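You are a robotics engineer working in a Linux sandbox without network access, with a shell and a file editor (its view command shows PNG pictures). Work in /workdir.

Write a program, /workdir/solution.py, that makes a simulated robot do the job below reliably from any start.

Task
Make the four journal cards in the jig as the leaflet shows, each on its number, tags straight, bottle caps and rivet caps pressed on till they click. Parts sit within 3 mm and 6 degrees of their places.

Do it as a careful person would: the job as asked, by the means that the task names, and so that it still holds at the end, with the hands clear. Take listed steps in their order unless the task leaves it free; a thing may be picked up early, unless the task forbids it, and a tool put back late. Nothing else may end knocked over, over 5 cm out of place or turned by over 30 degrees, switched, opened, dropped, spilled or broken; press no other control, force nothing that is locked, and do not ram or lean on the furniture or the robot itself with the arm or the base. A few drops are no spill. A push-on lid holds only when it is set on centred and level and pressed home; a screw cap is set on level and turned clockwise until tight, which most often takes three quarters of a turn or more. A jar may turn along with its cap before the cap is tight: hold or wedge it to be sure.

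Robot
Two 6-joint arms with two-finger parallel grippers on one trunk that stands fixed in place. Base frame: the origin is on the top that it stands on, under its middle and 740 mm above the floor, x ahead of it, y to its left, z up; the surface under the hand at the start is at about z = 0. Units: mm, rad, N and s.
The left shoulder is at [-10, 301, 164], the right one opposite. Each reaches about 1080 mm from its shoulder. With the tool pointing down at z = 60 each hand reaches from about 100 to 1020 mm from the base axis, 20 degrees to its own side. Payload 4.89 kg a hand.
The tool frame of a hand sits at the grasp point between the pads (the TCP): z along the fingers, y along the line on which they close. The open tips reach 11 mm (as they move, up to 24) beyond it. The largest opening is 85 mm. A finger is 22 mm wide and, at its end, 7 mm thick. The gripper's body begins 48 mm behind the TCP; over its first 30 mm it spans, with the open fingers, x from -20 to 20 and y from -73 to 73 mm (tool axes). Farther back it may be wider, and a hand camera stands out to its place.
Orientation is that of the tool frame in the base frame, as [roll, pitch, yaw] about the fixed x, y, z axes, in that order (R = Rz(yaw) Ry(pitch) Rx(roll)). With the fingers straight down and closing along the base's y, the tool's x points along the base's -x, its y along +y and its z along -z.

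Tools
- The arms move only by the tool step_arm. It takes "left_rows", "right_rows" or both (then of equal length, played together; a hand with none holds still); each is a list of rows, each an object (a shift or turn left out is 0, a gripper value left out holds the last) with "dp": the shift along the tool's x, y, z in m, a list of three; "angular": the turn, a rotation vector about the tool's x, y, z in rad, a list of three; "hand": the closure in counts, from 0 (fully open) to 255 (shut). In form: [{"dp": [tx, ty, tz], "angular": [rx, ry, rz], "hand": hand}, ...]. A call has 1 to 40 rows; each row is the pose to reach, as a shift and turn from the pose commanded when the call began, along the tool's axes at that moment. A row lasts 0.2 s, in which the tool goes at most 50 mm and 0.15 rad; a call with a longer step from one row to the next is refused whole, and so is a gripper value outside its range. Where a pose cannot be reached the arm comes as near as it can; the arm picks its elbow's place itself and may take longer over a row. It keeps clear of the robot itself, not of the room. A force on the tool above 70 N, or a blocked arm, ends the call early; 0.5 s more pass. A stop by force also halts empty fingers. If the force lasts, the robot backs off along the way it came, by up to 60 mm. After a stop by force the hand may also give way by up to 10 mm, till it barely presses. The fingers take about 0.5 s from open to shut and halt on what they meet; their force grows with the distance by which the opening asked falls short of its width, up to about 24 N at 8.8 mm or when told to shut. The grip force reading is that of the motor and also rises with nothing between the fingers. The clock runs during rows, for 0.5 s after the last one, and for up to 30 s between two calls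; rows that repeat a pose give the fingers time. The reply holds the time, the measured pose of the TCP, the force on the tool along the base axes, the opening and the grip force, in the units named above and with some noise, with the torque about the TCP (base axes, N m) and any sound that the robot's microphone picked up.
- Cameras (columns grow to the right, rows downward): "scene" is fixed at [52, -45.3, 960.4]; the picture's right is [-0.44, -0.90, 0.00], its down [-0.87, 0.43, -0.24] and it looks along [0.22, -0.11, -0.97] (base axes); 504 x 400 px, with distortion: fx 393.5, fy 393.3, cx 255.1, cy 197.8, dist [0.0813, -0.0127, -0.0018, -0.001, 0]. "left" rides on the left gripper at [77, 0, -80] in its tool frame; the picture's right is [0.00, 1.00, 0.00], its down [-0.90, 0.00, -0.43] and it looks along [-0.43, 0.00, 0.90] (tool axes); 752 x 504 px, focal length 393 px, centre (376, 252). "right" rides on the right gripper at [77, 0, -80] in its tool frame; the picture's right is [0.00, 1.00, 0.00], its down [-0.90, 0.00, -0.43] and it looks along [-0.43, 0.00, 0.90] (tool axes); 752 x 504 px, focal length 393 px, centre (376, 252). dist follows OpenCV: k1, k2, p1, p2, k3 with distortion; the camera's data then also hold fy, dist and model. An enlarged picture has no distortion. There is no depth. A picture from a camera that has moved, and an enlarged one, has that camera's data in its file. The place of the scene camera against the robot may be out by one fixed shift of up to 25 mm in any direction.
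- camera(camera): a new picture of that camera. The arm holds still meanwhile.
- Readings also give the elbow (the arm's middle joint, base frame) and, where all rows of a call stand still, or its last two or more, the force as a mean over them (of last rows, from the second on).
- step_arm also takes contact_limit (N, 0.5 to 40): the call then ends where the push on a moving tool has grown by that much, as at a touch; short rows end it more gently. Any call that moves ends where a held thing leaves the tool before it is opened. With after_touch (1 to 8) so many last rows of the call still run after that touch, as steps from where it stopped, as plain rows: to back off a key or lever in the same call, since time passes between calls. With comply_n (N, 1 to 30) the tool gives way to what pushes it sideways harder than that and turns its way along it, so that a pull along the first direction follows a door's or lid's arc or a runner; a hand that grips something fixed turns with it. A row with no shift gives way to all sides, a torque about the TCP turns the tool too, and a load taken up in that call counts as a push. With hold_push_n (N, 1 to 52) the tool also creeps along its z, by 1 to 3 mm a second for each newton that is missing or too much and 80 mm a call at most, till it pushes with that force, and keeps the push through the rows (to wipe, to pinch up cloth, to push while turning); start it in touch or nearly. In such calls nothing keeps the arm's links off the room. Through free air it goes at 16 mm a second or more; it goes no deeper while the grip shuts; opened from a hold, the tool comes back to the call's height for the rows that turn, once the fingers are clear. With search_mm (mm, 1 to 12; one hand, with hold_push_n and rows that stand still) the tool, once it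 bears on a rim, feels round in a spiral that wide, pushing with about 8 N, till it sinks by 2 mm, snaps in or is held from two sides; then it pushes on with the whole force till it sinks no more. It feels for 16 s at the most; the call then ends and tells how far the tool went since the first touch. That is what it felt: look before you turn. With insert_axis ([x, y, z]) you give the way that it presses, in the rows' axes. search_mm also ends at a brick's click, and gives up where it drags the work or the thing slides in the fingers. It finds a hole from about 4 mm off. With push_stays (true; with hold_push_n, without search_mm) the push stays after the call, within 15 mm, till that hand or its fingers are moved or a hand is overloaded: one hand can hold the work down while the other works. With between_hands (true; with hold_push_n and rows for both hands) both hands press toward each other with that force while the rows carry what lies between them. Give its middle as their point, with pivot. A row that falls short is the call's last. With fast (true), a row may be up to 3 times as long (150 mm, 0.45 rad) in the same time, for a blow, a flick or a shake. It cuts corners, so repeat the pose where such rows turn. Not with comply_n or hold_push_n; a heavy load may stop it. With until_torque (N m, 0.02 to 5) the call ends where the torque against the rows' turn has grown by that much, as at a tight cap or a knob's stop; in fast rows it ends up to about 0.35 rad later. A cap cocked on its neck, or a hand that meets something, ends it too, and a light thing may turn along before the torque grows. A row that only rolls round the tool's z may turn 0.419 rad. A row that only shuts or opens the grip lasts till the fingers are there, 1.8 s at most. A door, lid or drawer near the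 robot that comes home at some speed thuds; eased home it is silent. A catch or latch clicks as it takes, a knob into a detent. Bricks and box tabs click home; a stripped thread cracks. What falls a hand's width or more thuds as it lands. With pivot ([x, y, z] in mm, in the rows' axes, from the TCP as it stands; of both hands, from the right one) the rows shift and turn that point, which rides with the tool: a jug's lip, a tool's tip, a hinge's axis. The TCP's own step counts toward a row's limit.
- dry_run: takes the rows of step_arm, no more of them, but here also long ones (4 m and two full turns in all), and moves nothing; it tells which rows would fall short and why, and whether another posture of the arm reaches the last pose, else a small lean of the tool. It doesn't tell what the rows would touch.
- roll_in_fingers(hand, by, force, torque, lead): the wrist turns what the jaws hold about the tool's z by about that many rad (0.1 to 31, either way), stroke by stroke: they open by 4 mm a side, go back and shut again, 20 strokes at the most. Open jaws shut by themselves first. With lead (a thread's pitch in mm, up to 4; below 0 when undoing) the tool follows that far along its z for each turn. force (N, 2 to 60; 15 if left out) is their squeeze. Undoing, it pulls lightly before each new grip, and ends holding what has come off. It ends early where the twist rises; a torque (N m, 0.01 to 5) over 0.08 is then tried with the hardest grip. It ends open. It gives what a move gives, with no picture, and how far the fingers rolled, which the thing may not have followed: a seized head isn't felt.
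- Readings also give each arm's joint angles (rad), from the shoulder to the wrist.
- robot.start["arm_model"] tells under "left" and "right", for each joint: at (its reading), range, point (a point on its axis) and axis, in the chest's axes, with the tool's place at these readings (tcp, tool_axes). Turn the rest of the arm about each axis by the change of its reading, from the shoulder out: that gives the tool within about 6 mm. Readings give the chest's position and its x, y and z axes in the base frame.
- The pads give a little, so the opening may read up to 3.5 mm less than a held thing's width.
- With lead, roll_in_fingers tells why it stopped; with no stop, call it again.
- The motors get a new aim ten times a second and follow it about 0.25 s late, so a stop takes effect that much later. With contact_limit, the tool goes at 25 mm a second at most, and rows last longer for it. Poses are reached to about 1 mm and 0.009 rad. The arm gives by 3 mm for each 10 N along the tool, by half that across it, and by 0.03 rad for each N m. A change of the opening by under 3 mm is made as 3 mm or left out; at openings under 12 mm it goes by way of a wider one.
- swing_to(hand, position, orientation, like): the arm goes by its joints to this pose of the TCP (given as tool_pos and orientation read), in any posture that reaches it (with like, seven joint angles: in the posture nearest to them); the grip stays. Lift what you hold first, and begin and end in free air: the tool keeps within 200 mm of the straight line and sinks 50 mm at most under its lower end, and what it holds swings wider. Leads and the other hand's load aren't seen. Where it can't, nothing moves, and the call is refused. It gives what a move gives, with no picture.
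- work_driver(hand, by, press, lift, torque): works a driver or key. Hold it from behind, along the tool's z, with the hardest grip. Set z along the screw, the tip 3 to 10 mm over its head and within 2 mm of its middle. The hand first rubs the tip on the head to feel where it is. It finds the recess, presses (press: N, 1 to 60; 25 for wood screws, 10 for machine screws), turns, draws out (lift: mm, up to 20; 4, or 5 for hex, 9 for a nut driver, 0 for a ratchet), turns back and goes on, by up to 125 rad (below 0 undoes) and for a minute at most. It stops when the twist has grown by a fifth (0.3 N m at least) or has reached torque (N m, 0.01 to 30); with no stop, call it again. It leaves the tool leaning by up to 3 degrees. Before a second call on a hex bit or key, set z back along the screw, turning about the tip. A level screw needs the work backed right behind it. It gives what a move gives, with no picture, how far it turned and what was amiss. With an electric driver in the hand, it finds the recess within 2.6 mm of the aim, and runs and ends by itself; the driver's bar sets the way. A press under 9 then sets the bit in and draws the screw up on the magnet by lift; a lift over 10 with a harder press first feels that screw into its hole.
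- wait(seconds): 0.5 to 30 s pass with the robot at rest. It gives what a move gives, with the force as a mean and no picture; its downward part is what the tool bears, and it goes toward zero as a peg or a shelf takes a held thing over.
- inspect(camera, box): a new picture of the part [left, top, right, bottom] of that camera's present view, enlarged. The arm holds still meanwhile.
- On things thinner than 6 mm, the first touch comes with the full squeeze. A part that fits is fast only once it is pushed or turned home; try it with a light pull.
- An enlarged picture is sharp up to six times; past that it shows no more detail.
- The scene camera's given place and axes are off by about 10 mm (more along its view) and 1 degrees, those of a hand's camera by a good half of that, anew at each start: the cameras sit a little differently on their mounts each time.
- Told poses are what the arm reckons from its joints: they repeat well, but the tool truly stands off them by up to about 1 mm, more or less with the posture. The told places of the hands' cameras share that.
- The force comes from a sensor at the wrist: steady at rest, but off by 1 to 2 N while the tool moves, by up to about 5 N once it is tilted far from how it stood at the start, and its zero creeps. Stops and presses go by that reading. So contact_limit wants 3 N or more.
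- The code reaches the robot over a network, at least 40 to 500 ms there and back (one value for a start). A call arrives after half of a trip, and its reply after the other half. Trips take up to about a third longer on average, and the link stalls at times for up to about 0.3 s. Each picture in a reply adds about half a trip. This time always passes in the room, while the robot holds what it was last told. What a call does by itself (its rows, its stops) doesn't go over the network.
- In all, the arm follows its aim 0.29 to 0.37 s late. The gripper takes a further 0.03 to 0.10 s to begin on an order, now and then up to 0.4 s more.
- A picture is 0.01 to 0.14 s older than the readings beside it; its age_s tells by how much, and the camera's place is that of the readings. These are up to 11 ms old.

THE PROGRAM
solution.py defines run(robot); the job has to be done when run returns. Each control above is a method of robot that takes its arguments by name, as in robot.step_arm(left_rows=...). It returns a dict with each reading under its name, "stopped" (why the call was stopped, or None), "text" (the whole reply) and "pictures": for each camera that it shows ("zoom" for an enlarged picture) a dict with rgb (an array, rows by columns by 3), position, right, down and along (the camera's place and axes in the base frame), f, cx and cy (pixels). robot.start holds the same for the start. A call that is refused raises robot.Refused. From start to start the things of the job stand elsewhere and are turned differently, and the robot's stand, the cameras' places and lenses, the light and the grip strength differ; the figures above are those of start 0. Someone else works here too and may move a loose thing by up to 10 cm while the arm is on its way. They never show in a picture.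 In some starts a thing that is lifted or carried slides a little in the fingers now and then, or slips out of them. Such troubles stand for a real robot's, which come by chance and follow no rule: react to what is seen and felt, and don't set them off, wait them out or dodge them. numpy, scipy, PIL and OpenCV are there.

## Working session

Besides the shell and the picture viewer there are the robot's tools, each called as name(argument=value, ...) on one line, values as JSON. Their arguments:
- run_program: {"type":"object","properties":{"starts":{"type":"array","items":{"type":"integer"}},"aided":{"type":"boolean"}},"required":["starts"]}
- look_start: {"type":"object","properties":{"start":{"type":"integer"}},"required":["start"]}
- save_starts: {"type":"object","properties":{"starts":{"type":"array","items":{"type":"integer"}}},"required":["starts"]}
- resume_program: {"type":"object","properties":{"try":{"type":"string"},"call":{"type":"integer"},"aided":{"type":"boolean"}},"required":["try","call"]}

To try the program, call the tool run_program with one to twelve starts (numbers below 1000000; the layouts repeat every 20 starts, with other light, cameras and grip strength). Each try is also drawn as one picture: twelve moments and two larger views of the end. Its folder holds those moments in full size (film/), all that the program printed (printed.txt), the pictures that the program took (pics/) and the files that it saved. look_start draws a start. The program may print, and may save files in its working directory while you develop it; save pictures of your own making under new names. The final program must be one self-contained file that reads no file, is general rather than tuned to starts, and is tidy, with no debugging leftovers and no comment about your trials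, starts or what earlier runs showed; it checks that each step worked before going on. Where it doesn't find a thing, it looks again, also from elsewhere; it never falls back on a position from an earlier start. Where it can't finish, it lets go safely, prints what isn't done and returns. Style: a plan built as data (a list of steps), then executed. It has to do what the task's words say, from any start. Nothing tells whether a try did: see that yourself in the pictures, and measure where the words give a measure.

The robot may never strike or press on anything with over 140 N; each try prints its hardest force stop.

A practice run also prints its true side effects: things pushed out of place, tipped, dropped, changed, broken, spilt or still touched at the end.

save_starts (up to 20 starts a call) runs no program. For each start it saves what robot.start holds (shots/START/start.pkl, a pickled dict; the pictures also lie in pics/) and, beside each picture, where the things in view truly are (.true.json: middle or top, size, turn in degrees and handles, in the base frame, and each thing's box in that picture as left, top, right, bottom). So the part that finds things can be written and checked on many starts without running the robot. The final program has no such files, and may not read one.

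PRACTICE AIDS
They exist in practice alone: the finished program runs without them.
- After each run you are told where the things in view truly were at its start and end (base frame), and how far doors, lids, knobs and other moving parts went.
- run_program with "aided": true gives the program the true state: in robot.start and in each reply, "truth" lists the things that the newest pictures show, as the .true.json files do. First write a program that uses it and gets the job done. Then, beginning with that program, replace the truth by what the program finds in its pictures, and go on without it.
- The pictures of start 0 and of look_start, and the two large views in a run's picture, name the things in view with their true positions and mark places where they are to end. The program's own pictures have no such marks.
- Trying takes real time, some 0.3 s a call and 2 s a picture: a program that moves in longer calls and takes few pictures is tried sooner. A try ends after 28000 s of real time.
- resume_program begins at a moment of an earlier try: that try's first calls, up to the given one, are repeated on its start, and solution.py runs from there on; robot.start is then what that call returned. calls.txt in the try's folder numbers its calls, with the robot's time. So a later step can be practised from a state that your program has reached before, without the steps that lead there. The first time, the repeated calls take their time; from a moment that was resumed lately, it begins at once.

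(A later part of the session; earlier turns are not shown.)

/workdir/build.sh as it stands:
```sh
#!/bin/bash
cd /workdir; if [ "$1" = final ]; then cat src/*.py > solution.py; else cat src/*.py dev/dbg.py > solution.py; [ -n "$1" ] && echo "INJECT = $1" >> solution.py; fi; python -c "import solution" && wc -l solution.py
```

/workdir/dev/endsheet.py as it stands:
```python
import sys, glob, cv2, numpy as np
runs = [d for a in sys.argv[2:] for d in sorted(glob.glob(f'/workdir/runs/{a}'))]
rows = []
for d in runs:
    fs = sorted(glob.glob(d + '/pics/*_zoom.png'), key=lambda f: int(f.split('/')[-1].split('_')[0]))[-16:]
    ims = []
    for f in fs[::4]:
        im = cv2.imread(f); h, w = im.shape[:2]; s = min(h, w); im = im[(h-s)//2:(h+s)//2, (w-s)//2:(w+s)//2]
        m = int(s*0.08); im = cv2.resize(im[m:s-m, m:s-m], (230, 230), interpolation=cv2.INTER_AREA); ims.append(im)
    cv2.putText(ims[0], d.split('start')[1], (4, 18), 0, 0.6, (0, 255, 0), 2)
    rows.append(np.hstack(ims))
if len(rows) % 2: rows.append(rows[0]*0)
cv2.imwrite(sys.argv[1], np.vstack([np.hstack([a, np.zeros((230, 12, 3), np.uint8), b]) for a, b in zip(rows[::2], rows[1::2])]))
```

run_program(starts=[362,302])

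```text
start 362: the program ran to its end; ended at 1211 s after 656 calls; force stops 0; side effects: none; picture: runs/058_start362/film.png
truly, at the start (base frame, mm): number eight card middle [356.0, 151.0, 23.0], turned -91.0 degrees; yellow daisy middle [316.0, -337.0, 19.0], turned -90.0 degrees; wish tag middle [424.0, 139.0, 19.0], turned -91.0 degrees; number five card middle [270.0, 152.0, 23.0], turned -91.0 degrees; white daisy middle [452.0, -337.0, 19.0], turned -90.0 degrees; wish tag middle [423.0, 49.0, 19.0], turned -91.0 degrees; number three card middle [355.0, 39.0, 23.0], turned -91.0 degrees; orange daisy middle [248.0, -337.0, 19.0], turned -90.0 degrees; wish tag middle [474.0, 139.0, 19.0], turned -91.0 degrees; number nine card middle [269.0, 40.0, 23.0], turned -91.0 degrees; pink daisy middle [384.0, -337.0, 19.0], turned -90.0 degrees; wish tag middle [473.0, 49.0, 19.0], turned -91.0 degrees; navy bottle cap middle [248.0, -403.0, 19.0], turned -90.0 degrees; navy bottle cap middle [316.0, -403.0, 19.0], turned -90.0 degrees; brass rivet cap middle [472.0, -248.0, 5.0], turned 79.0 degrees; navy bottle cap middle [384.0, -403.0, 19.0], turned -90.0 degrees
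truly, at the end (base frame, mm): number eight card middle [381.0, -105.0, 26.0], turned -90.0 degrees; yellow daisy middle [382.0, -84.0, 25.0], turned -90.0 degrees; wish tag middle [274.0, -127.0, 25.0], turned -92.0 degrees; number five card middle [381.0, -214.0, 26.0], turned -90.0 degrees; white daisy middle [382.0, -194.0, 25.0], turned -90.0 degrees; wish tag middle [367.0, -128.0, 25.0], turned -91.0 degrees; number three card middle [289.0, -104.0, 26.0], turned -90.0 degrees; orange daisy middle [289.0, -84.0, 25.0], turned -90.0 degrees; wish tag middle [274.0, -238.0, 25.0], turned -90.0 degrees; number nine card middle [289.0, -214.0, 26.0], turned -90.0 degrees; pink daisy middle [290.0, -194.0, 25.0], turned -90.0 degrees; wish tag middle [367.0, -237.0, 25.0], turned -89.0 degrees; navy bottle cap middle [289.0, -84.0, 30.0], turned -89.0 degrees; brass rivet cap middle [366.0, -225.0, 31.0], turned -133.0 degrees; navy bottle cap middle [381.0, -194.0, 30.0], turned -92.0 degrees; brass rivet cap middle [366.0, -116.0, 31.0], turned -10.0 degrees
All four cards are made.
troubles 0 real 669

start 302: the program ran to its end; ended at 1343 s after 690 calls; force stops 0; side effects: none; picture: runs/058_start302/film.png
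truly, at the start (base frame, mm): number eight card middle [356.0, 151.0, 23.0], turned -91.0 degrees; yellow daisy middle [316.0, -337.0, 19.0], turned -90.0 degrees; wish tag middle [424.0, 139.0, 19.0], turned -91.0 degrees; number five card middle [270.0, 152.0, 23.0], turned -91.0 degrees; white daisy middle [452.0, -337.0, 19.0], turned -90.0 degrees; wish tag middle [423.0, 49.0, 19.0], turned -91.0 degrees; number three card middle [355.0, 39.0, 23.0], turned -91.0 degrees; orange daisy middle [248.0, -337.0, 19.0], turned -90.0 degrees; wish tag middle [474.0, 139.0, 19.0], turned -91.0 degrees; number nine card middle [269.0, 40.0, 23.0], turned -91.0 degrees; pink daisy middle [384.0, -337.0, 19.0], turned -90.0 degrees; wish tag middle [473.0, 49.0, 19.0], turned -91.0 degrees; navy bottle cap middle [248.0, -403.0, 19.0], turned -90.0 degrees; navy bottle cap middle [316.0, -403.0, 19.0], turned -90.0 degrees; brass rivet cap middle [472.0, -248.0, 5.0], turned 79.0 degrees; navy bottle cap middle [384.0, -403.0, 19.0], turned -90.0 degrees
truly, at the end (base frame, mm): number eight card middle [381.0, -104.0, 26.0], turned -90.0 degrees; yellow daisy middle [382.0, -84.0, 25.0], turned -91.0 degrees; wish tag middle [273.0, -127.0, 25.0], turned -90.0 degrees; number five card middle [381.0, -214.0, 26.0], turned -90.0 degrees; white daisy middle [381.0, -194.0, 25.0], turned -89.0 degrees; wish tag middle [367.0, -127.0, 25.0], turned -90.0 degrees; number three card middle [289.0, -104.0, 26.0], turned -90.0 degrees; orange daisy middle [289.0, -84.0, 25.0], turned -90.0 degrees; wish tag middle [274.0, -237.0, 25.0], turned -92.0 degrees; number nine card middle [289.0, -214.0, 26.0], turned -90.0 degrees; pink daisy middle [289.0, -194.0, 25.0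], turned -89.0 degrees; wish tag middle [366.0, -237.0, 25.0], turned -90.0 degrees; navy bottle cap middle [289.0, -84.0, 30.0], turned -88.0 degrees; brass rivet cap middle [366.0, -225.0, 31.0], turned -132.0 degrees; navy bottle cap middle [381.0, -194.0, 30.0], turned -90.0 degrees; brass rivet cap middle [366.0, -115.0, 31.0], turned -15.0 degrees
All four cards are made.
troubles 0 real 703
```

```bash
cd /workdir && grep -h " survey " runs/058*/log.txt | cut -c1-140; ./build.sh final && cp solution.py solution_v59.py && rm -rf src_v59 && cp -r src src_v59 && python -m pyflakes solution.py 2>/dev/null; grep -n "open(\|pickle\|truth\|imwrite" solution.py; ls runs | grep -E "start(34[4-9]|35[0-4]|356)$"
```

```text
[59 129s] survey [4, 4, 4, 4, 4] [[167.0, -340.0], [434.0, -503.0], [593.0, -400.0], [474.0, -248.0]]
[59 121s] survey [4, 4, 4, 4, 4] [[165.0, -341.0], [432.0, -502.0], [591.0, -398.0], [472.0, -248.0]]
2104 solution.py
```

run_program(starts=[344,345,346,347,348,349,350,351,373,375,379,382])

```text
start 344: the program ran to its end; ended at 1290 s after 616 calls; force stops 0; side effects: none; picture: runs/059_start344/film.png
truly, at the start (base frame, mm): number eight card middle [289.0, 141.0, 23.0], turned -85.0 degrees; yellow daisy middle [281.0, -353.0, 19.0], turned -94.0 degrees; wish tag middle [358.0, 136.0, 19.0], turned -85.0 degrees; number five card middle [204.0, 134.0, 23.0], turned -85.0 degrees; white daisy middle [416.0, -362.0, 19.0], turned -94.0 degrees; wish tag middle [366.0, 46.0, 19.0], turned -85.0 degrees; number three card middle [299.0, 30.0, 23.0], turned -85.0 degrees; orange daisy middle [213.0, -348.0, 19.0], turned -94.0 degrees; wish tag middle [408.0, 140.0, 19.0], turned -85.0 degrees; number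 nine card middle [214.0, 22.0, 23.0], turned -85.0 degrees; pink daisy middle [348.0, -357.0, 19.0], turned -94.0 degrees; wish tag middle [416.0, 51.0, 19.0], turned -85.0 degrees; navy bottle cap middle [208.0, -414.0, 19.0], turned -94.0 degrees; brass rivet cap middle [528.0, -446.0, 5.0], turned 47.0 degrees; navy bottle cap middle [276.0, -419.0, 19.0], turned -94.0 degrees; brass rivet cap middle [457.0, -121.0, 5.0], turned -88.0 degrees
truly, at the end (base frame, mm): number eight card middle [382.0, -104.0, 26.0], turned -90.0 degrees; yellow daisy middle [381.0, -84.0, 25.0], turned -91.0 degrees; wish tag middle [275.0, -128.0, 25.0], turned -90.0 degrees; number five card middle [382.0, -215.0, 26.0], turned -90.0 degrees; white daisy middle [381.0, -195.0, 25.0], turned -90.0 degrees; wish tag middle [367.0, -127.0, 25.0], turned -90.0 degrees; number three card middle [290.0, -105.0, 26.0], turned -90.0 degrees; orange daisy middle [289.0, -84.0, 25.0], turned -90.0 degrees; wish tag middle [275.0, -238.0, 25.0], turned -90.0 degrees; number nine card middle [290.0, -214.0, 26.0], turned -90.0 degrees; pink daisy middle [290.0, -194.0, 25.0], turned -90.0 degrees; wish tag middle [366.0, -238.0, 25.0], turned -90.0 degrees; navy bottle cap middle [290.0, -194.0, 30.0], turned -91.0 degrees; brass rivet cap middle [275.0, -225.0, 31.0], turned -122.0 degrees; navy bottle cap middle [290.0, -85.0, 30.0], turned -90.0 degrees; brass rivet cap middle [367.0, -115.0, 31.0], turned -178.0 degrees
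Mishap: rivet cap on card 9 (the fingers did not close squarely on the rivet cap).
Mishap: rivet cap on card 9 (the rivet cap is not where it was).
All four cards are made.

start 345: the program ran to its end; ended at 1386 s after 684 calls; force stops 0; side effects: none; picture: runs/059_start345/film.png
truly, at the start (base frame, mm): number eight card middle [312.0, -45.0, 23.0], turned -96.0 degrees; yellow daisy middle [325.0, -563.0, 19.0], turned -85.0 degrees; wish tag middle [378.0, -63.0, 19.0], turned -96.0 degrees; number five card middle [226.0, -37.0, 23.0], turned -96.0 degrees; white daisy middle [460.0, -551.0, 19.0], turned -85.0 degrees; wish tag middle [369.0, -153.0, 19.0], turned -96.0 degrees; number three card middle [301.0, -157.0, 23.0], turned -96.0 degrees; orange daisy middle [257.0, -569.0, 19.0], turned -85.0 degrees; wish tag middle [428.0, -68.0, 19.0], turned -96.0 degrees; number nine card middle [215.0, -148.0, 23.0], turned -96.0 degrees; pink daisy middle [392.0, -557.0, 19.0], turned -85.0 degrees; wish tag middle [419.0, -158.0, 19.0], turned -96.0 degrees; navy bottle cap middle [263.0, -635.0, 19.0], turned -85.0 degrees; brass rivet cap middle [420.0, -671.0, 14.0], turned -95.0 degrees; navy bottle cap middle [330.0, -629.0, 19.0], turned -85.0 degrees; brass rivet cap middle [147.0, -638.0, 5.0], turned -38.0 degrees
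truly, at the end (base frame, mm): number eight card middle [381.0, -304.0, 26.0], turned -90.0 degrees; yellow daisy middle [382.0, -284.0, 25.0], turned -91.0 degrees; wish tag middle [275.0, -328.0, 25.0], turned -90.0 degrees; number five card middle [381.0, -415.0, 26.0], turned -90.0 degrees; white daisy middle [382.0, -394.0, 25.0], turned -90.0 degrees; wish tag middle [366.0, -327.0, 25.0], turned -88.0 degrees; number three card middle [290.0, -305.0, 26.0], turned -90.0 degrees; orange daisy middle [289.0, -285.0, 25.0], turned -89.0 degrees; wish tag middle [274.0, -438.0, 25.0], turned -90.0 degrees; number nine card middle [289.0, -415.0, 26.0], turned -90.0 degrees; pink daisy middle [290.0, -395.0, 25.0], turned -89.0 degrees; wish tag middle [367.0, -437.0, 25.0], turned -90.0 degrees; navy bottle cap middle [289.0, -395.0, 30.0], turned -89.0 degrees; brass rivet cap middle [366.0, -426.0, 31.0], turned -179.0 degrees; navy bottle cap middle [290.0, -285.0, 30.0], turned -90.0 degrees; brass rivet cap middle [274.0, -426.0, 31.0], turned 4.0 degrees
Mishap: rivet cap on card 3 (the rivet cap is not in the fingers).
Mishap: rivet cap on card 3 (the rivet cap is not where it was).
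Mishap: rivet cap on card 9 (the rivet cap is not where it was).
All four cards are made.

start 346: the program ran to its end; ended at 1034 s after 596 calls; force stops 0; side effects: none; picture: runs/059_start346/film.png
truly, at the start (base frame, mm): number eight card middle [222.0, 143.0, 23.0], turned -90.0 degrees; yellow daisy middle [241.0, -340.0, 19.0], turned -86.0 degrees; wish tag middle [290.0, 133.0, 19.0], turned -90.0 degrees; number five card middle [136.0, 143.0, 23.0], turned -90.0 degrees; white daisy middle [377.0, -330.0, 19.0], turned -86.0 degrees; wish tag middle [290.0, 43.0, 19.0], turned -90.0 degrees; number three card middle [223.0, 31.0, 23.0], turned -90.0 degrees; orange daisy middle [173.0, -345.0, 19.0], turned -86.0 degrees; wish tag middle [340.0, 133.0, 19.0], turned -90.0 degrees; number nine card middle [137.0, 31.0, 23.0], turned -90.0 degrees; pink daisy middle [309.0, -335.0, 19.0], turned -86.0 degrees; wish tag middle [340.0, 43.0, 19.0], turned -90.0 degrees; navy bottle cap middle [178.0, -411.0, 19.0], turned -86.0 degrees; brass rivet cap middle [206.0, -250.0, 5.0], turned -172.0 degrees; navy bottle cap middle [246.0, -406.0, 19.0], turned -86.0 degrees; brass rivet cap middle [473.0, -190.0, 5.0], turned -113.0 degrees
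truly, at the end (base frame, mm): number eight card middle [382.0, -105.0, 26.0], turned -90.0 degrees; yellow daisy middle [382.0, -84.0, 25.0], turned -90.0 degrees; wish tag middle [274.0, -127.0, 25.0], turned -91.0 degrees; number five card middle [381.0, -214.0, 26.0], turned -90.0 degrees; white daisy middle [382.0, -193.0, 25.0], turned -91.0 degrees; wish tag middle [366.0, -236.0, 25.0], turned -89.0 degrees; number three card middle [289.0, -104.0, 26.0], turned -90.0 degrees; orange daisy middle [289.0, -84.0, 25.0], turned -89.0 degrees; wish tag middle [275.0, -238.0, 25.0], turned -90.0 degrees; number nine card middle [289.0, -214.0, 26.0], turned -90.0 degrees; pink daisy middle [289.0, -194.0, 25.0], turned -90.0 degrees; wish tag middle [367.0, -127.0, 25.0], turned -87.0 degrees; navy bottle cap middle [289.0, -194.0, 30.0], turned -91.0 degrees; brass rivet cap middle [366.0, -225.0, 31.0], turned 99.0 degrees; navy bottle cap middle [289.0, -84.0, 30.0], turned -90.0 degrees; brass rivet cap middle [367.0, -116.0, 31.0], turned 155.0 degrees
All four cards are made.

start 347: the program ran to its end; ended at 995 s after 578 calls; force stops 0; side effects: none; picture: runs/059_start347/film.png
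truly, at the start (base frame, mm): number eight card middle [347.0, 150.0, 23.0], turned -94.0 degrees; yellow daisy middle [325.0, -324.0, 19.0], turned -92.0 degrees; wish tag middle [415.0, 135.0, 19.0], turned -94.0 degrees; number five card middle [262.0, 156.0, 23.0], turned -94.0 degrees; white daisy middle [461.0, -329.0, 19.0], turned -92.0 degrees; wish tag middle [409.0, 45.0, 19.0], turned -94.0 degrees; number three card middle [340.0, 38.0, 23.0], turned -94.0 degrees; orange daisy middle [257.0, -322.0, 19.0], turned -92.0 degrees; wish tag middle [464.0, 131.0, 19.0], turned -94.0 degrees; number nine card middle [254.0, 44.0, 23.0], turned -94.0 degrees; pink daisy middle [393.0, -327.0, 19.0], turned -92.0 degrees; wish tag middle [458.0, 41.0, 19.0], turned -94.0 degrees; navy bottle cap middle [255.0, -388.0, 19.0], turned -92.0 degrees; brass rivet cap middle [163.0, -195.0, 5.0], turned -20.0 degrees; navy bottle cap middle [323.0, -390.0, 19.0], turned -92.0 degrees; brass rivet cap middle [445.0, -525.0, 5.0], turned 75.0 degrees
truly, at the end (base frame, mm): number eight card middle [382.0, -105.0, 26.0], turned -90.0 degrees; yellow daisy middle [381.0, -84.0, 25.0], turned -90.0 degrees; wish tag middle [275.0, -128.0, 25.0], turned -89.0 degrees; number five card middle [382.0, -215.0, 26.0], turned -90.0 degrees; white daisy middle [381.0, -195.0, 25.0], turned -90.0 degrees; wish tag middle [367.0, -128.0, 25.0], turned -90.0 degrees; number three card middle [290.0, -105.0, 26.0], turned -90.0 degrees; orange daisy middle [289.0, -85.0, 25.0], turned -90.0 degrees; wish tag middle [274.0, -238.0, 25.0], turned -90.0 degrees; number nine card middle [290.0, -215.0, 26.0], turned -90.0 degrees; pink daisy middle [290.0, -195.0, 25.0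], turned -90.0 degrees; wish tag middle [367.0, -238.0, 25.0], turned -90.0 degrees; navy bottle cap middle [290.0, -85.0, 30.0], turned -92.0 degrees; brass rivet cap middle [367.0, -116.0, 31.0], turned -117.0 degrees; navy bottle cap middle [382.0, -195.0, 30.0], turned -91.0 degrees; brass rivet cap middle [275.0, -226.0, 31.0], turned -15.0 degrees
All four cards are made.

start 348: the program ran to its end; ended at 974 s after 556 calls; force stops 0; side effects: none; picture: runs/059_start348/film.png
truly, at the start (base frame, mm): number eight card middle [314.0, -144.0, 23.0], turned -94.0 degrees; wish tag middle [381.0, -160.0, 19.0], turned -94.0 degrees; number five card middle [228.0, -138.0, 23.0], turned -94.0 degrees; white daisy middle [370.0, -667.0, 19.0], turned -96.0 degrees; wish tag middle [374.0, -250.0, 19.0], turned -94.0 degrees; number three card middle [306.0, -256.0, 23.0], turned -94.0 degrees; wish tag middle [431.0, -164.0, 19.0], turned -94.0 degrees; number nine card middle [220.0, -250.0, 23.0], turned -94.0 degrees; pink daisy middle [302.0, -660.0, 19.0], turned -96.0 degrees; wish tag middle [424.0, -254.0, 19.0], turned -94.0 degrees; navy bottle cap middle [227.0, -718.0, 19.0], turned -96.0 degrees; brass rivet cap middle [442.0, -665.0, 5.0], turned -108.0 degrees; navy bottle cap middle [295.0, -725.0, 19.0], turned -96.0 degrees; brass rivet cap middle [466.0, -490.0, 5.0], turned 154.0 degrees; navy bottle cap middle [363.0, -733.0, 19.0], turned -96.0 degrees; brass rivet cap middle [460.0, -622.0, 5.0], turned -133.0 degrees
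truly, at the end (base frame, mm): number eight card middle [382.0, -405.0, 26.0], turned -90.0 degrees; yellow daisy middle [382.0, -385.0, 25.0], turned -90.0 degrees; wish tag middle [275.0, -428.0, 25.0], turned -90.0 degrees; number five card middle [382.0, -515.0, 26.0], turned -90.0 degrees; white daisy middle [381.0, -495.0, 25.0], turned -90.0 degrees; wish tag middle [367.0, -428.0, 25.0], turned -90.0 degrees; number three card middle [290.0, -404.0, 26.0], turned -90.0 degrees; orange daisy middle [290.0, -385.0, 25.0], turned -90.0 degrees; wish tag middle [275.0, -538.0, 25.0], turned -89.0 degrees; number nine card middle [289.0, -514.0, 26.0], turned -90.0 degrees; pink daisy middle [289.0, -495.0, 25.0], turned -88.0 degrees; wish tag middle [367.0, -538.0, 25.0], turned -89.0 degrees; navy bottle cap middle [289.0, -494.0, 30.0], turned -90.0 degrees; brass rivet cap middle [275.0, -415.0, 31.0], turned 17.0 degrees; navy bottle cap middle [290.0, -384.0, 30.0], turned -92.0 degrees; brass rivet cap middle [274.0, -525.0, 31.0], turned 161.0 degrees
All four cards are made.

start 349: the program ran to its end; ended at 1330 s after 677 calls; force stops 0; side effects: none; picture: runs/059_start349/film.png
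truly, at the start (base frame, mm): number eight card middle [365.0, -59.0, 23.0], turned -94.0 degrees; yellow daisy middle [335.0, -565.0, 19.0], turned -90.0 degrees; wish tag middle [432.0, -74.0, 19.0], turned -94.0 degrees; number five card middle [280.0, -52.0, 23.0], turned -94.0 degrees; white daisy middle [471.0, -564.0, 19.0], turned -90.0 degrees; wish tag middle [426.0, -164.0, 19.0], turned -94.0 degrees; number three card middle [357.0, -170.0, 23.0], turned -94.0 degrees; orange daisy middle [267.0, -566.0, 19.0], turned -90.0 degrees; wish tag middle [482.0, -78.0, 19.0], turned -94.0 degrees; number nine card middle [271.0, -164.0, 23.0], turned -94.0 degrees; pink daisy middle [403.0, -565.0, 19.0], turned -90.0 degrees; wish tag middle [476.0, -168.0, 19.0], turned -94.0 degrees; navy bottle cap middle [267.0, -632.0, 19.0], turned -90.0 degrees; brass rivet cap middle [567.0, -673.0, 5.0], turned -81.0 degrees; navy bottle cap middle [335.0, -631.0, 19.0], turned -90.0 degrees; brass rivet cap middle [308.0, -670.0, 14.0], turned 58.0 degrees
truly, at the end (base frame, mm): number eight card middle [381.0, -304.0, 26.0], turned -90.0 degrees; yellow daisy middle [382.0, -284.0, 25.0], turned -91.0 degrees; wish tag middle [275.0, -328.0, 25.0], turned -90.0 degrees; number five card middle [381.0, -415.0, 26.0], turned -90.0 degrees; white daisy middle [381.0, -394.0, 25.0], turned -90.0 degrees; wish tag middle [366.0, -326.0, 25.0], turned -92.0 degrees; number three card middle [289.0, -305.0, 26.0], turned -90.0 degrees; orange daisy middle [290.0, -285.0, 25.0], turned -89.0 degrees; wish tag middle [275.0, -438.0, 25.0], turned -91.0 degrees; number nine card middle [290.0, -415.0, 26.0], turned -90.0 degrees; pink daisy middle [290.0, -395.0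, 25.0], turned -91.0 degrees; wish tag middle [366.0, -438.0, 25.0], turned -90.0 degrees; navy bottle cap middle [289.0, -285.0, 30.0], turned -91.0 degrees; brass rivet cap middle [275.0, -426.0, 31.0], turned -169.0 degrees; navy bottle cap middle [381.0, -395.0, 30.0], turned -93.0 degrees; brass rivet cap middle [366.0, -426.0, 31.0], turned -28.0 degrees
Mishap: card 9 (the card 9 does not go down into its place).
Mishap: rivet cap on card 8 (the rivet cap is not where it was).
Mishap: card 3 (the card 3 did not settle in its place).
All four cards are made.

start 350: the program ran to its end; ended at 1181 s after 567 calls; force stops 0; side effects: none; picture: runs/059_start350/film.png
truly, at the start (base frame, mm): number eight card middle [337.0, -139.0, 23.0], turned -91.0 degrees; yellow daisy middle [316.0, -637.0, 19.0], turned -90.0 degrees; wish tag middle [405.0, -152.0, 19.0], turned -91.0 degrees; number five card middle [251.0, -138.0, 23.0], turned -91.0 degrees; white daisy middle [452.0, -637.0, 19.0], turned -90.0 degrees; number three card middle [334.0, -251.0, 23.0], turned -91.0 degrees; orange daisy middle [248.0, -637.0, 19.0], turned -90.0 degrees; wish tag middle [455.0, -153.0, 19.0], turned -91.0 degrees; number nine card middle [249.0, -250.0, 23.0], turned -91.0 degrees; pink daisy middle [384.0, -637.0, 19.0], turned -90.0 degrees; wish tag middle [453.0, -243.0, 19.0], turned -91.0 degrees; navy bottle cap middle [248.0, -703.0, 19.0], turned -90.0 degrees; brass rivet cap middle [495.0, -532.0, 5.0], turned 148.0 degrees; navy bottle cap middle [316.0, -703.0, 19.0], turned -90.0 degrees; brass rivet cap middle [423.0, -769.0, 14.0], turned 41.0 degrees; navy bottle cap middle [384.0, -703.0, 19.0], turned -90.0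 degrees
truly, at the end (base frame, mm): number eight card middle [382.0, -404.0, 26.0], turned -90.0 degrees; yellow daisy middle [382.0, -384.0, 25.0], turned -90.0 degrees; wish tag middle [274.0, -428.0, 25.0], turned -91.0 degrees; number five card middle [381.0, -514.0, 26.0], turned -90.0 degrees; white daisy middle [382.0, -494.0, 25.0], turned -90.0 degrees; wish tag middle [367.0, -428.0, 25.0], turned -90.0 degrees; number three card middle [290.0, -404.0, 26.0], turned -90.0 degrees; orange daisy middle [290.0, -384.0, 25.0], turned -89.0 degrees; wish tag middle [274.0, -538.0, 25.0], turned -91.0 degrees; number nine card middle [290.0, -515.0, 26.0], turned -90.0 degrees; pink daisy middle [289.0, -495.0, 25.0], turned -87.0 degrees; wish tag middle [367.0, -538.0, 25.0], turned -91.0 degrees; navy bottle cap middle [290.0, -384.0, 30.0], turned -90.0 degrees; brass rivet cap middle [367.0, -415.0, 31.0], turned 62.0 degrees; navy bottle cap middle [381.0, -494.0, 30.0], turned -90.0 degrees; brass rivet cap middle [366.0, -525.0, 31.0], turned -54.0 degrees
Mishap: rivet cap on card 9 (the right arm has no free way).
Mishap: rivet cap on card 9 (the right arm has no free way).
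All four cards are made.

start 351: the program ran to its end; ended at 1073 s after 575 calls; force stops 0; side effects: none; picture: runs/059_start351/film.png
truly, at the start (base frame, mm): number eight card middle [355.0, -151.0, 23.0], turned -88.0 degrees; yellow daisy middle [316.0, -637.0, 19.0], turned -90.0 degrees; wish tag middle [423.0, -160.0, 19.0], turned -88.0 degrees; number five card middle [269.0, -154.0, 23.0], turned -88.0 degrees; white daisy middle [452.0, -637.0, 19.0], turned -90.0 degrees; wish tag middle [426.0, -250.0, 19.0], turned -88.0 degrees; number three card middle [359.0, -263.0, 23.0], turned -88.0 degrees; orange daisy middle [248.0, -637.0, 19.0], turned -90.0 degrees; wish tag middle [473.0, -159.0, 19.0], turned -88.0 degrees; number nine card middle [273.0, -266.0, 23.0], turned -88.0 degrees; pink daisy middle [384.0, -637.0, 19.0], turned -90.0 degrees; wish tag middle [476.0, -249.0, 19.0], turned -88.0 degrees; navy bottle cap middle [248.0, -703.0, 19.0], turned -90.0 degrees; brass rivet cap middle [465.0, -583.0, 5.0], turned 103.0 degrees; navy bottle cap middle [316.0, -703.0, 19.0], turned -90.0 degrees; brass rivet cap middle [173.0, -717.0, 5.0], turned -175.0 degrees
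truly, at the end (base frame, mm): number eight card middle [382.0, -405.0, 26.0], turned -90.0 degrees; yellow daisy middle [382.0, -385.0, 25.0], turned -90.0 degrees; wish tag middle [274.0, -428.0, 25.0], turned -89.0 degrees; number five card middle [381.0, -514.0, 26.0], turned -90.0 degrees; white daisy middle [381.0, -495.0, 25.0], turned -90.0 degrees; wish tag middle [367.0, -428.0, 25.0], turned -90.0 degrees; number three card middle [290.0, -405.0, 26.0], turned -90.0 degrees; orange daisy middle [290.0, -385.0, 25.0], turned -90.0 degrees; wish tag middle [274.0, -537.0, 25.0], turned -92.0 degrees; number nine card middle [289.0, -514.0, 26.0], turned -90.0 degrees; pink daisy middle [289.0, -494.0, 25.0], turned -87.0 degrees; wish tag middle [366.0, -537.0, 25.0], turned -90.0 degrees; navy bottle cap middle [290.0, -385.0, 30.0], turned -91.0 degrees; brass rivet cap middle [366.0, -525.0, 31.0], turned 14.0 degrees; navy bottle cap middle [381.0, -494.0, 30.0], turned -104.0 degrees; brass rivet cap middle [274.0, -525.0, 31.0], turned 99.0 degrees
All four cards are made.

start 373: the program ran to its end; ended at 944 s after 540 calls; force stops 0; side effects: none; picture: runs/059_start373/film.png
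truly, at the start (base frame, mm): number eight card middle [343.0, -154.0, 23.0], turned -96.0 degrees; yellow daisy middle [276.0, -631.0, 19.0], turned -89.0 degrees; wish tag middle [410.0, -172.0, 19.0], turned -96.0 degrees; number five card middle [257.0, -145.0, 23.0], turned -96.0 degrees; white daisy middle [412.0, -627.0, 19.0], turned -89.0 degrees; wish tag middle [400.0, -261.0, 19.0], turned -96.0 degrees; number three card middle [332.0, -265.0, 23.0], turned -96.0 degrees; orange daisy middle [209.0, -632.0, 19.0], turned -89.0 degrees; wish tag middle [459.0, -177.0, 19.0], turned -96.0 degrees; number nine card middle [246.0, -256.0, 23.0], turned -96.0 degrees; pink daisy middle [344.0, -629.0, 19.0], turned -89.0 degrees; wish tag middle [450.0, -266.0, 19.0], turned -96.0 degrees; navy bottle cap middle [210.0, -698.0, 19.0], turned -89.0 degrees; brass rivet cap middle [411.0, -801.0, 5.0], turned -41.0 degrees; navy bottle cap middle [278.0, -697.0, 19.0], turned -89.0 degrees; brass rivet cap middle [318.0, -747.0, 14.0], turned 31.0 degrees
truly, at the end (base frame, mm): number eight card middle [382.0, -405.0, 26.0], turned -90.0 degrees; yellow daisy middle [382.0, -385.0, 25.0], turned -90.0 degrees; wish tag middle [275.0, -428.0, 25.0], turned -91.0 degrees; number five card middle [382.0, -515.0, 26.0], turned -90.0 degrees; white daisy middle [382.0, -495.0, 25.0], turned -89.0 degrees; wish tag middle [367.0, -428.0, 25.0], turned -90.0 degrees; number three card middle [290.0, -405.0, 26.0], turned -90.0 degrees; orange daisy middle [290.0, -385.0, 25.0], turned -89.0 degrees; wish tag middle [274.0, -537.0, 25.0], turned -89.0 degrees; number nine card middle [289.0, -514.0, 26.0], turned -90.0 degrees; pink daisy middle [290.0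, -495.0, 25.0], turned -89.0 degrees; wish tag middle [367.0, -538.0, 25.0], turned -90.0 degrees; navy bottle cap middle [289.0, -494.0, 30.0], turned -90.0 degrees; brass rivet cap middle [367.0, -526.0, 31.0], turned -133.0 degrees; navy bottle cap middle [290.0, -385.0, 30.0], turned -90.0 degrees; brass rivet cap middle [367.0, -416.0, 31.0], turned -56.0 degrees
All four cards are made.

start 375: the program ran to its end; ended at 1134 s after 612 calls; force stops 0; side effects: none; picture: runs/059_start375/film.png
truly, at the start (base frame, mm): number eight card middle [350.0, 156.0, 23.0], turned -91.0 degrees; yellow daisy middle [301.0, -323.0, 19.0], turned -92.0 degrees; wish tag middle [418.0, 144.0, 19.0], turned -91.0 degrees; number five card middle [264.0, 157.0, 23.0], turned -91.0 degrees; white daisy middle [437.0, -329.0, 19.0], turned -92.0 degrees; wish tag middle [416.0, 54.0, 19.0], turned -91.0 degrees; number three card middle [348.0, 44.0, 23.0], turned -91.0 degrees; orange daisy middle [233.0, -321.0, 19.0], turned -92.0 degrees; wish tag middle [468.0, 143.0, 19.0], turned -91.0 degrees; number nine card middle [262.0, 45.0, 23.0], turned -91.0 degrees; pink daisy middle [369.0, -326.0, 19.0], turned -92.0 degrees; wish tag middle [466.0, 53.0, 19.0], turned -91.0 degrees; navy bottle cap middle [231.0, -387.0, 19.0], turned -92.0 degrees; brass rivet cap middle [612.0, -435.0, 5.0], turned 159.0 degrees; navy bottle cap middle [299.0, -389.0, 19.0], turned -92.0 degrees; brass rivet cap middle [226.0, -210.0, 5.0], turned 42.0 degrees
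truly, at the end (base frame, mm): number eight card middle [382.0, -105.0, 26.0], turned -90.0 degrees; yellow daisy middle [382.0, -85.0, 25.0], turned -91.0 degrees; wish tag middle [275.0, -128.0, 25.0], turned -90.0 degrees; number five card middle [382.0, -215.0, 26.0], turned -90.0 degrees; white daisy middle [382.0, -195.0, 25.0], turned -90.0 degrees; wish tag middle [367.0, -128.0, 25.0], turned -90.0 degrees; number three card middle [289.0, -105.0, 26.0], turned -90.0 degrees; orange daisy middle [290.0, -85.0, 25.0], turned -90.0 degrees; wish tag middle [275.0, -238.0, 25.0], turned -90.0 degrees; number nine card middle [290.0, -215.0, 26.0], turned -90.0 degrees; pink daisy middle [290.0, -195.0, 25.0], turned -90.0 degrees; wish tag middle [366.0, -238.0, 25.0], turned -90.0 degrees; navy bottle cap middle [290.0, -195.0, 30.0], turned -91.0 degrees; brass rivet cap middle [275.0, -226.0, 31.0], turned 17.0 degrees; navy bottle cap middle [289.0, -85.0, 30.0], turned -89.0 degrees; brass rivet cap middle [367.0, -116.0, 31.0], turned -47.0 degrees
All four cards are made.

start 379: the program ran to its end; ended at 1388 s after 660 calls; force stops 0; side effects: none; picture: runs/059_start379/film.png
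truly, at the start (base frame, mm): number eight card middle [338.0, 146.0, 23.0], turned -93.0 degrees; yellow daisy middle [322.0, -346.0, 19.0], turned -91.0 degrees; wish tag middle [406.0, 132.0, 19.0], turned -93.0 degrees; number five card middle [252.0, 150.0, 23.0], turned -93.0 degrees; white daisy middle [458.0, -348.0, 19.0], turned -91.0 degrees; wish tag middle [402.0, 42.0, 19.0], turned -93.0 degrees; number three card middle [333.0, 35.0, 23.0], turned -93.0 degrees; orange daisy middle [254.0, -345.0, 19.0], turned -91.0 degrees; wish tag middle [456.0, 130.0, 19.0], turned -93.0 degrees; number nine card middle [247.0, 38.0, 23.0], turned -93.0 degrees; pink daisy middle [390.0, -347.0, 19.0], turned -91.0 degrees; wish tag middle [452.0, 40.0, 19.0], turned -93.0 degrees; navy bottle cap middle [253.0, -411.0, 19.0], turned -91.0 degrees; brass rivet cap middle [147.0, -124.0, 5.0], turned -132.0 degrees; navy bottle cap middle [321.0, -412.0, 19.0], turned -91.0 degrees; brass rivet cap middle [478.0, -476.0, 14.0], turned -137.0 degrees
truly, at the end (base frame, mm): number eight card middle [382.0, -105.0, 26.0], turned -90.0 degrees; yellow daisy middle [382.0, -84.0, 25.0], turned -90.0 degrees; wish tag middle [275.0, -128.0, 25.0], turned -90.0 degrees; number five card middle [381.0, -214.0, 26.0], turned -90.0 degrees; white daisy middle [382.0, -194.0, 25.0], turned -90.0 degrees; wish tag middle [367.0, -127.0, 25.0], turned -89.0 degrees; number three card middle [289.0, -105.0, 26.0], turned -90.0 degrees; orange daisy middle [289.0, -84.0, 25.0], turned -91.0 degrees; wish tag middle [274.0, -237.0, 25.0], turned -90.0 degrees; number nine card middle [289.0, -214.0, 26.0], turned -90.0 degrees; pink daisy middle [289.0, -194.0, 25.0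], turned -90.0 degrees; wish tag middle [366.0, -237.0, 25.0], turned -90.0 degrees; navy bottle cap middle [289.0, -85.0, 30.0], turned -93.0 degrees; brass rivet cap middle [367.0, -116.0, 31.0], turned 132.0 degrees; navy bottle cap middle [381.0, -194.0, 30.0], turned -76.0 degrees; brass rivet cap middle [274.0, -116.0, 31.0], turned -93.0 degrees
Mishap: bottle cap on card 5 (the bottle cap did not settle in its place).
All four cards are made.

start 382: the program ran to its end; ended at 1263 s after 694 calls; force stops 0; side effects: none; picture: runs/059_start382/film.png
truly, at the start (base frame, mm): number eight card middle [356.0, 151.0, 23.0], turned -91.0 degrees; yellow daisy middle [316.0, -337.0, 19.0], turned -90.0 degrees; wish tag middle [424.0, 139.0, 19.0], turned -91.0 degrees; number five card middle [270.0, 152.0, 23.0], turned -91.0 degrees; white daisy middle [452.0, -337.0, 19.0], turned -90.0 degrees; wish tag middle [423.0, 49.0, 19.0], turned -91.0 degrees; number three card middle [355.0, 39.0, 23.0], turned -91.0 degrees; orange daisy middle [248.0, -337.0, 19.0], turned -90.0 degrees; wish tag middle [474.0, 139.0, 19.0], turned -91.0 degrees; number nine card middle [269.0, 40.0, 23.0], turned -91.0 degrees; pink daisy middle [384.0, -337.0, 19.0], turned -90.0 degrees; wish tag middle [473.0, 49.0, 19.0], turned -91.0 degrees; navy bottle cap middle [248.0, -403.0, 19.0], turned -90.0 degrees; navy bottle cap middle [316.0, -403.0, 19.0], turned -90.0 degrees; brass rivet cap middle [472.0, -248.0, 5.0], turned 79.0 degrees; navy bottle cap middle [384.0, -403.0, 19.0], turned -90.0 degrees
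truly, at the end (base frame, mm): number eight card middle [381.0, -104.0, 26.0], turned -90.0 degrees; yellow daisy middle [381.0, -84.0, 25.0], turned -90.0 degrees; wish tag middle [274.0, -128.0, 25.0], turned -90.0 degrees; number five card middle [381.0, -215.0, 26.0], turned -90.0 degrees; white daisy middle [381.0, -194.0, 25.0], turned -90.0 degrees; wish tag middle [367.0, -127.0, 25.0], turned -91.0 degrees; number three card middle [289.0, -104.0, 26.0], turned -90.0 degrees; orange daisy middle [289.0, -84.0, 25.0], turned -89.0 degrees; wish tag middle [275.0, -236.0, 25.0], turned -90.0 degrees; number nine card middle [289.0, -214.0, 26.0], turned -90.0 degrees; pink daisy middle [290.0, -194.0, 25.0], turned -90.0 degrees; wish tag middle [367.0, -238.0, 25.0], turned -90.0 degrees; navy bottle cap middle [289.0, -84.0, 30.0], turned -87.0 degrees; brass rivet cap middle [366.0, -226.0, 31.0], turned -133.0 degrees; navy bottle cap middle [381.0, -195.0, 30.0], turned -88.0 degrees; brass rivet cap middle [366.0, -115.0, 31.0], turned -10.0 degrees
Mishap: rivet cap on card 3 (the rivet cap is not in the fingers).
All four cards are made.
```

```bash
cd /workdir && python dev/endsheet.py tmp/a.png '059_*' && cmp solution.py solution_v59.py && cmp solution.py runs/059_start382/solution.py && echo same; grep -n -i "start [0-9]\|trial run\|debug\|TODO" solution.py; sed -n '/def press/,/^NUMBERS/p' src/i_work.py
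```

```text
same
    def press(self, step):
        """Press a cap home with the shut fingertips; gives None once it has clicked."""
        cell, part = self.cell, self.cell.placed[step.key]
        clicked = 'snap' in cell.active.heard
        hand, tool = self.planner.presser(part, self.seat(step))
        for force in PRESS_FORCES:
            hand.heard = ''
            cell.travel(hand, hovering(tool), 0)
            hand.settle(tool.shifted(5 * UP), 0.8)
            hand.feel([tool.shifted(-(3 + force / 2) * UP)], force)
            hand.rise()
            if clicked or 'snap' in hand.heard:
                part.pose, hand.heard = Pose(self.seat(step).p, part.pose.R), ''
                return None
        self.confirm(step)
        return 'it did not click'


NUMBERS = (8, 5, 3, 9)
```

View /workdir/tmp/a.png

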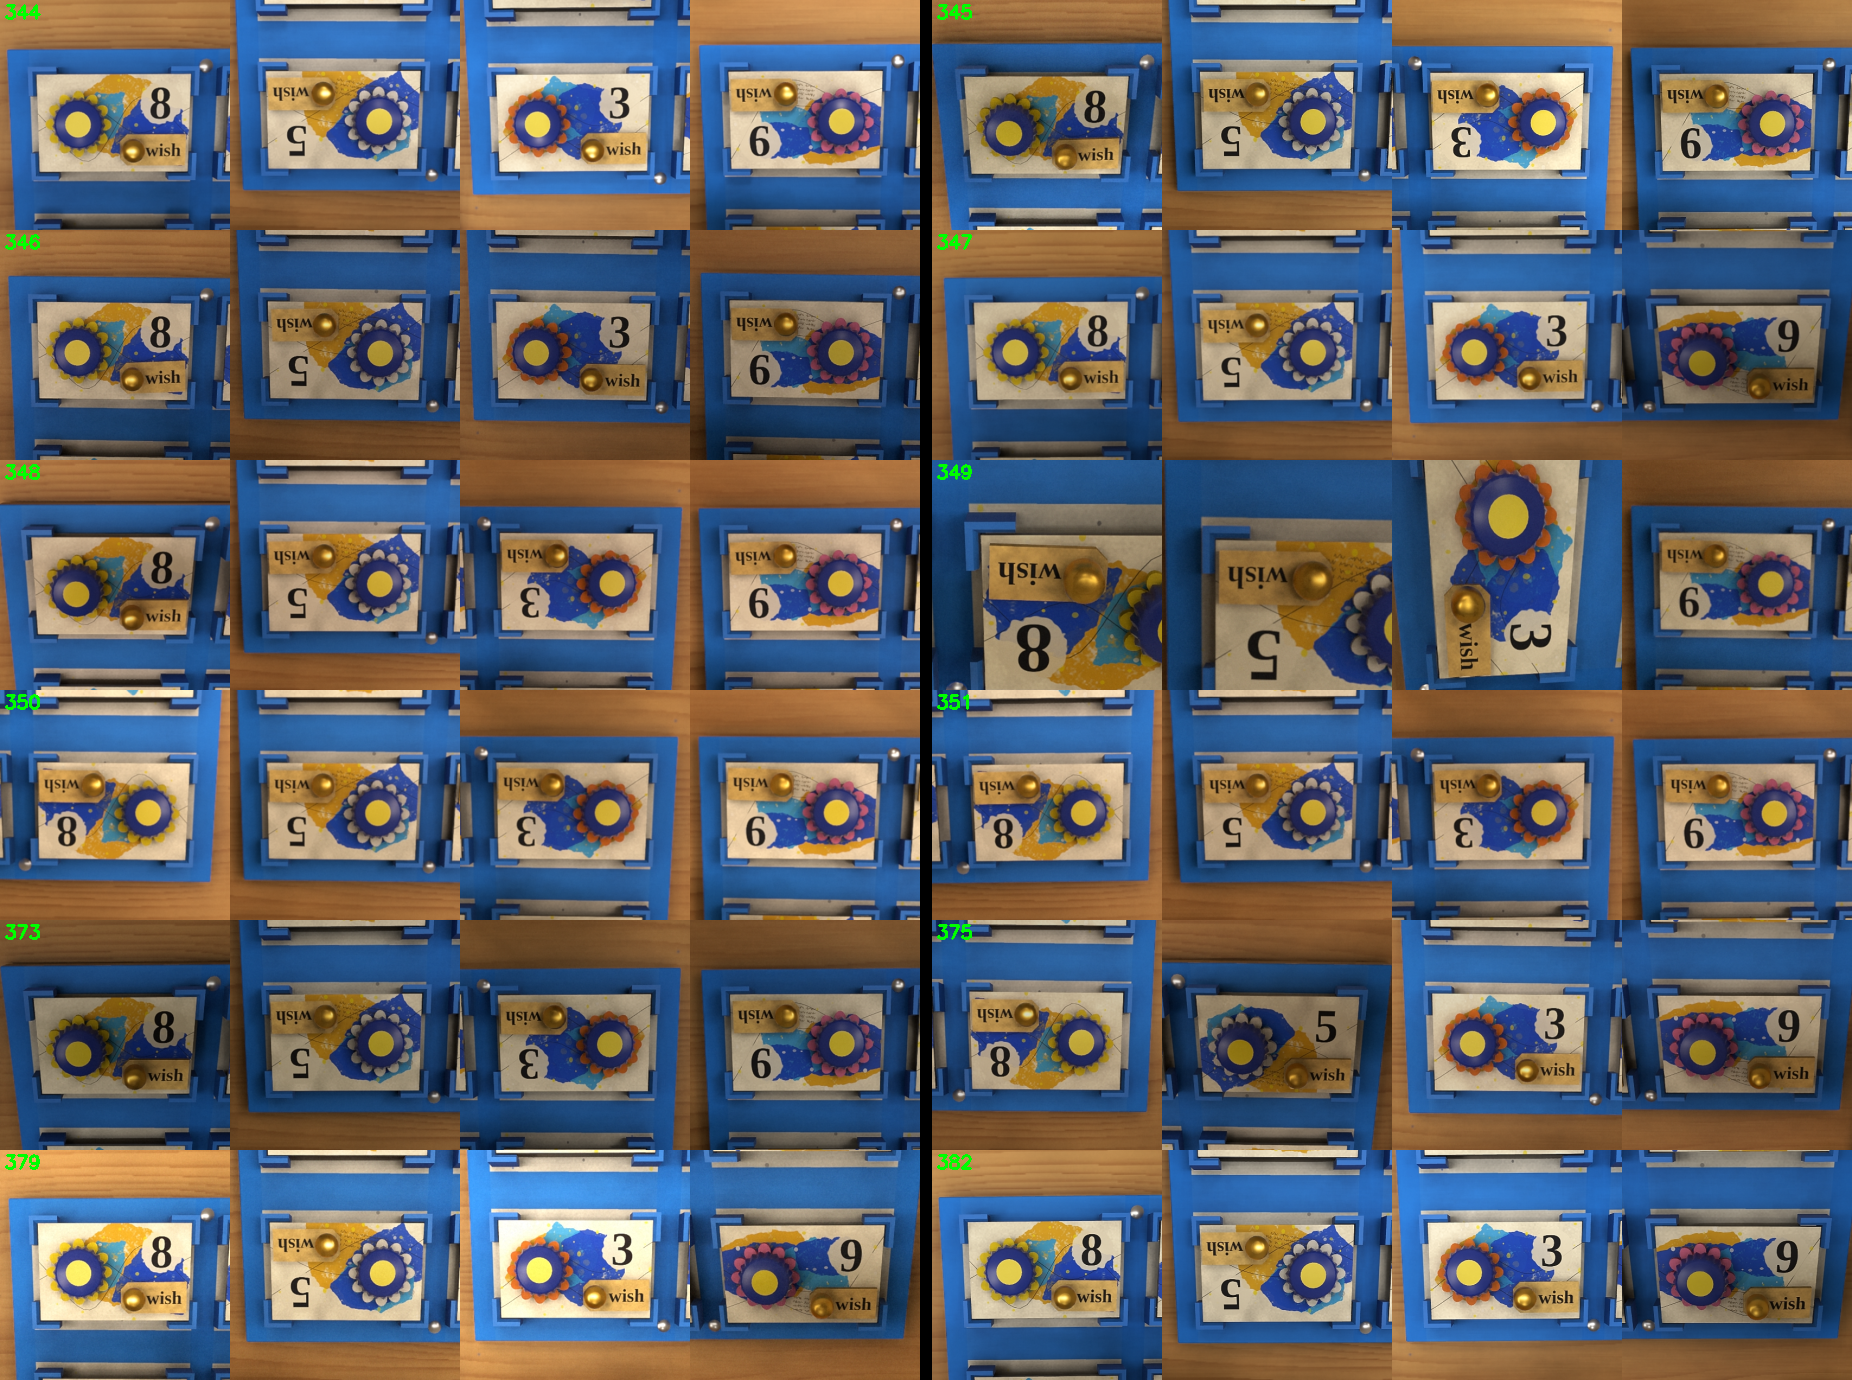

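View /workdir/runs/059_start349/film.png

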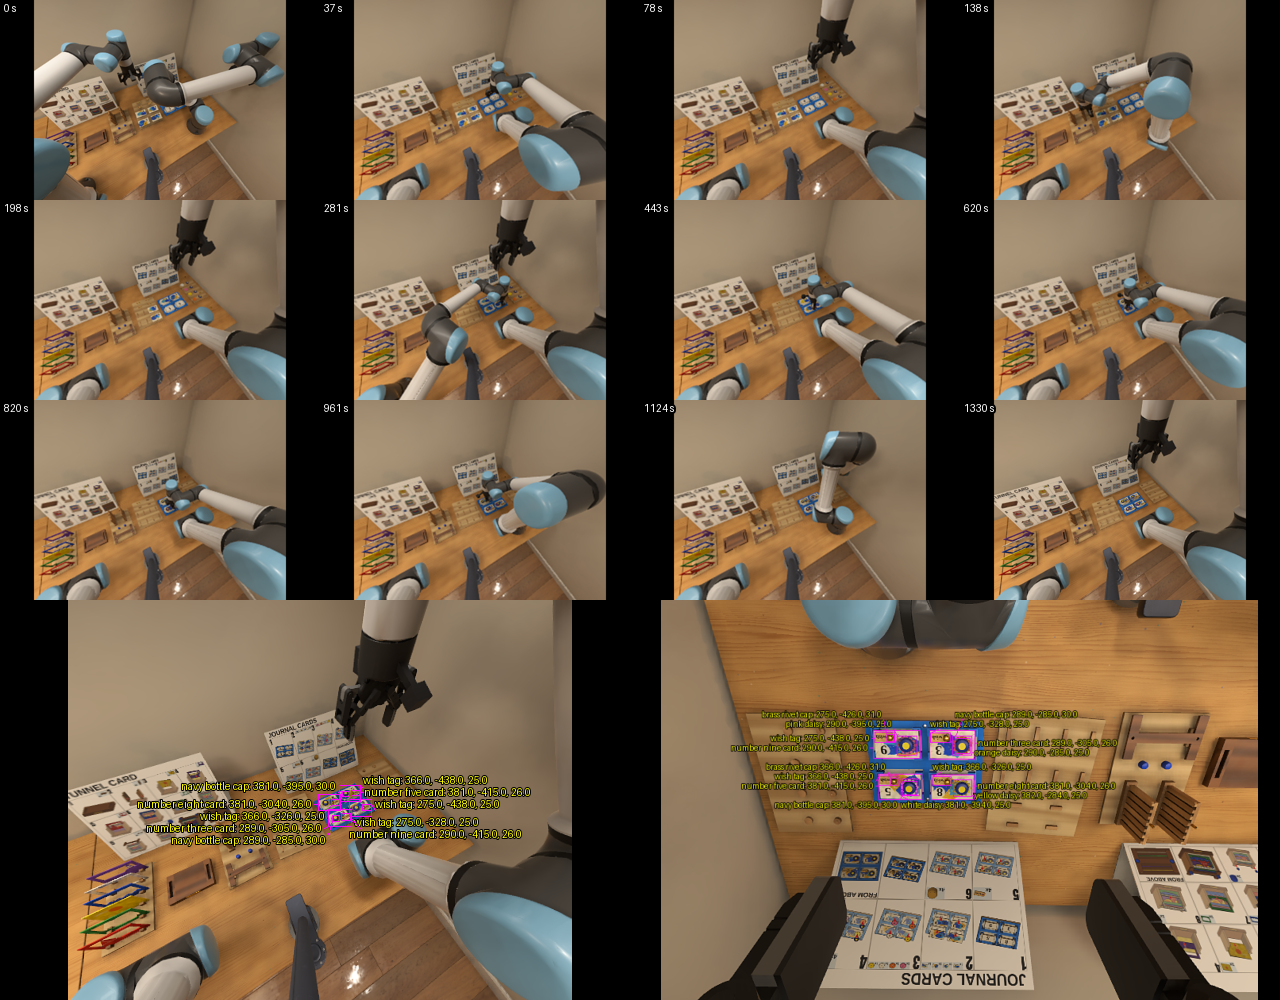

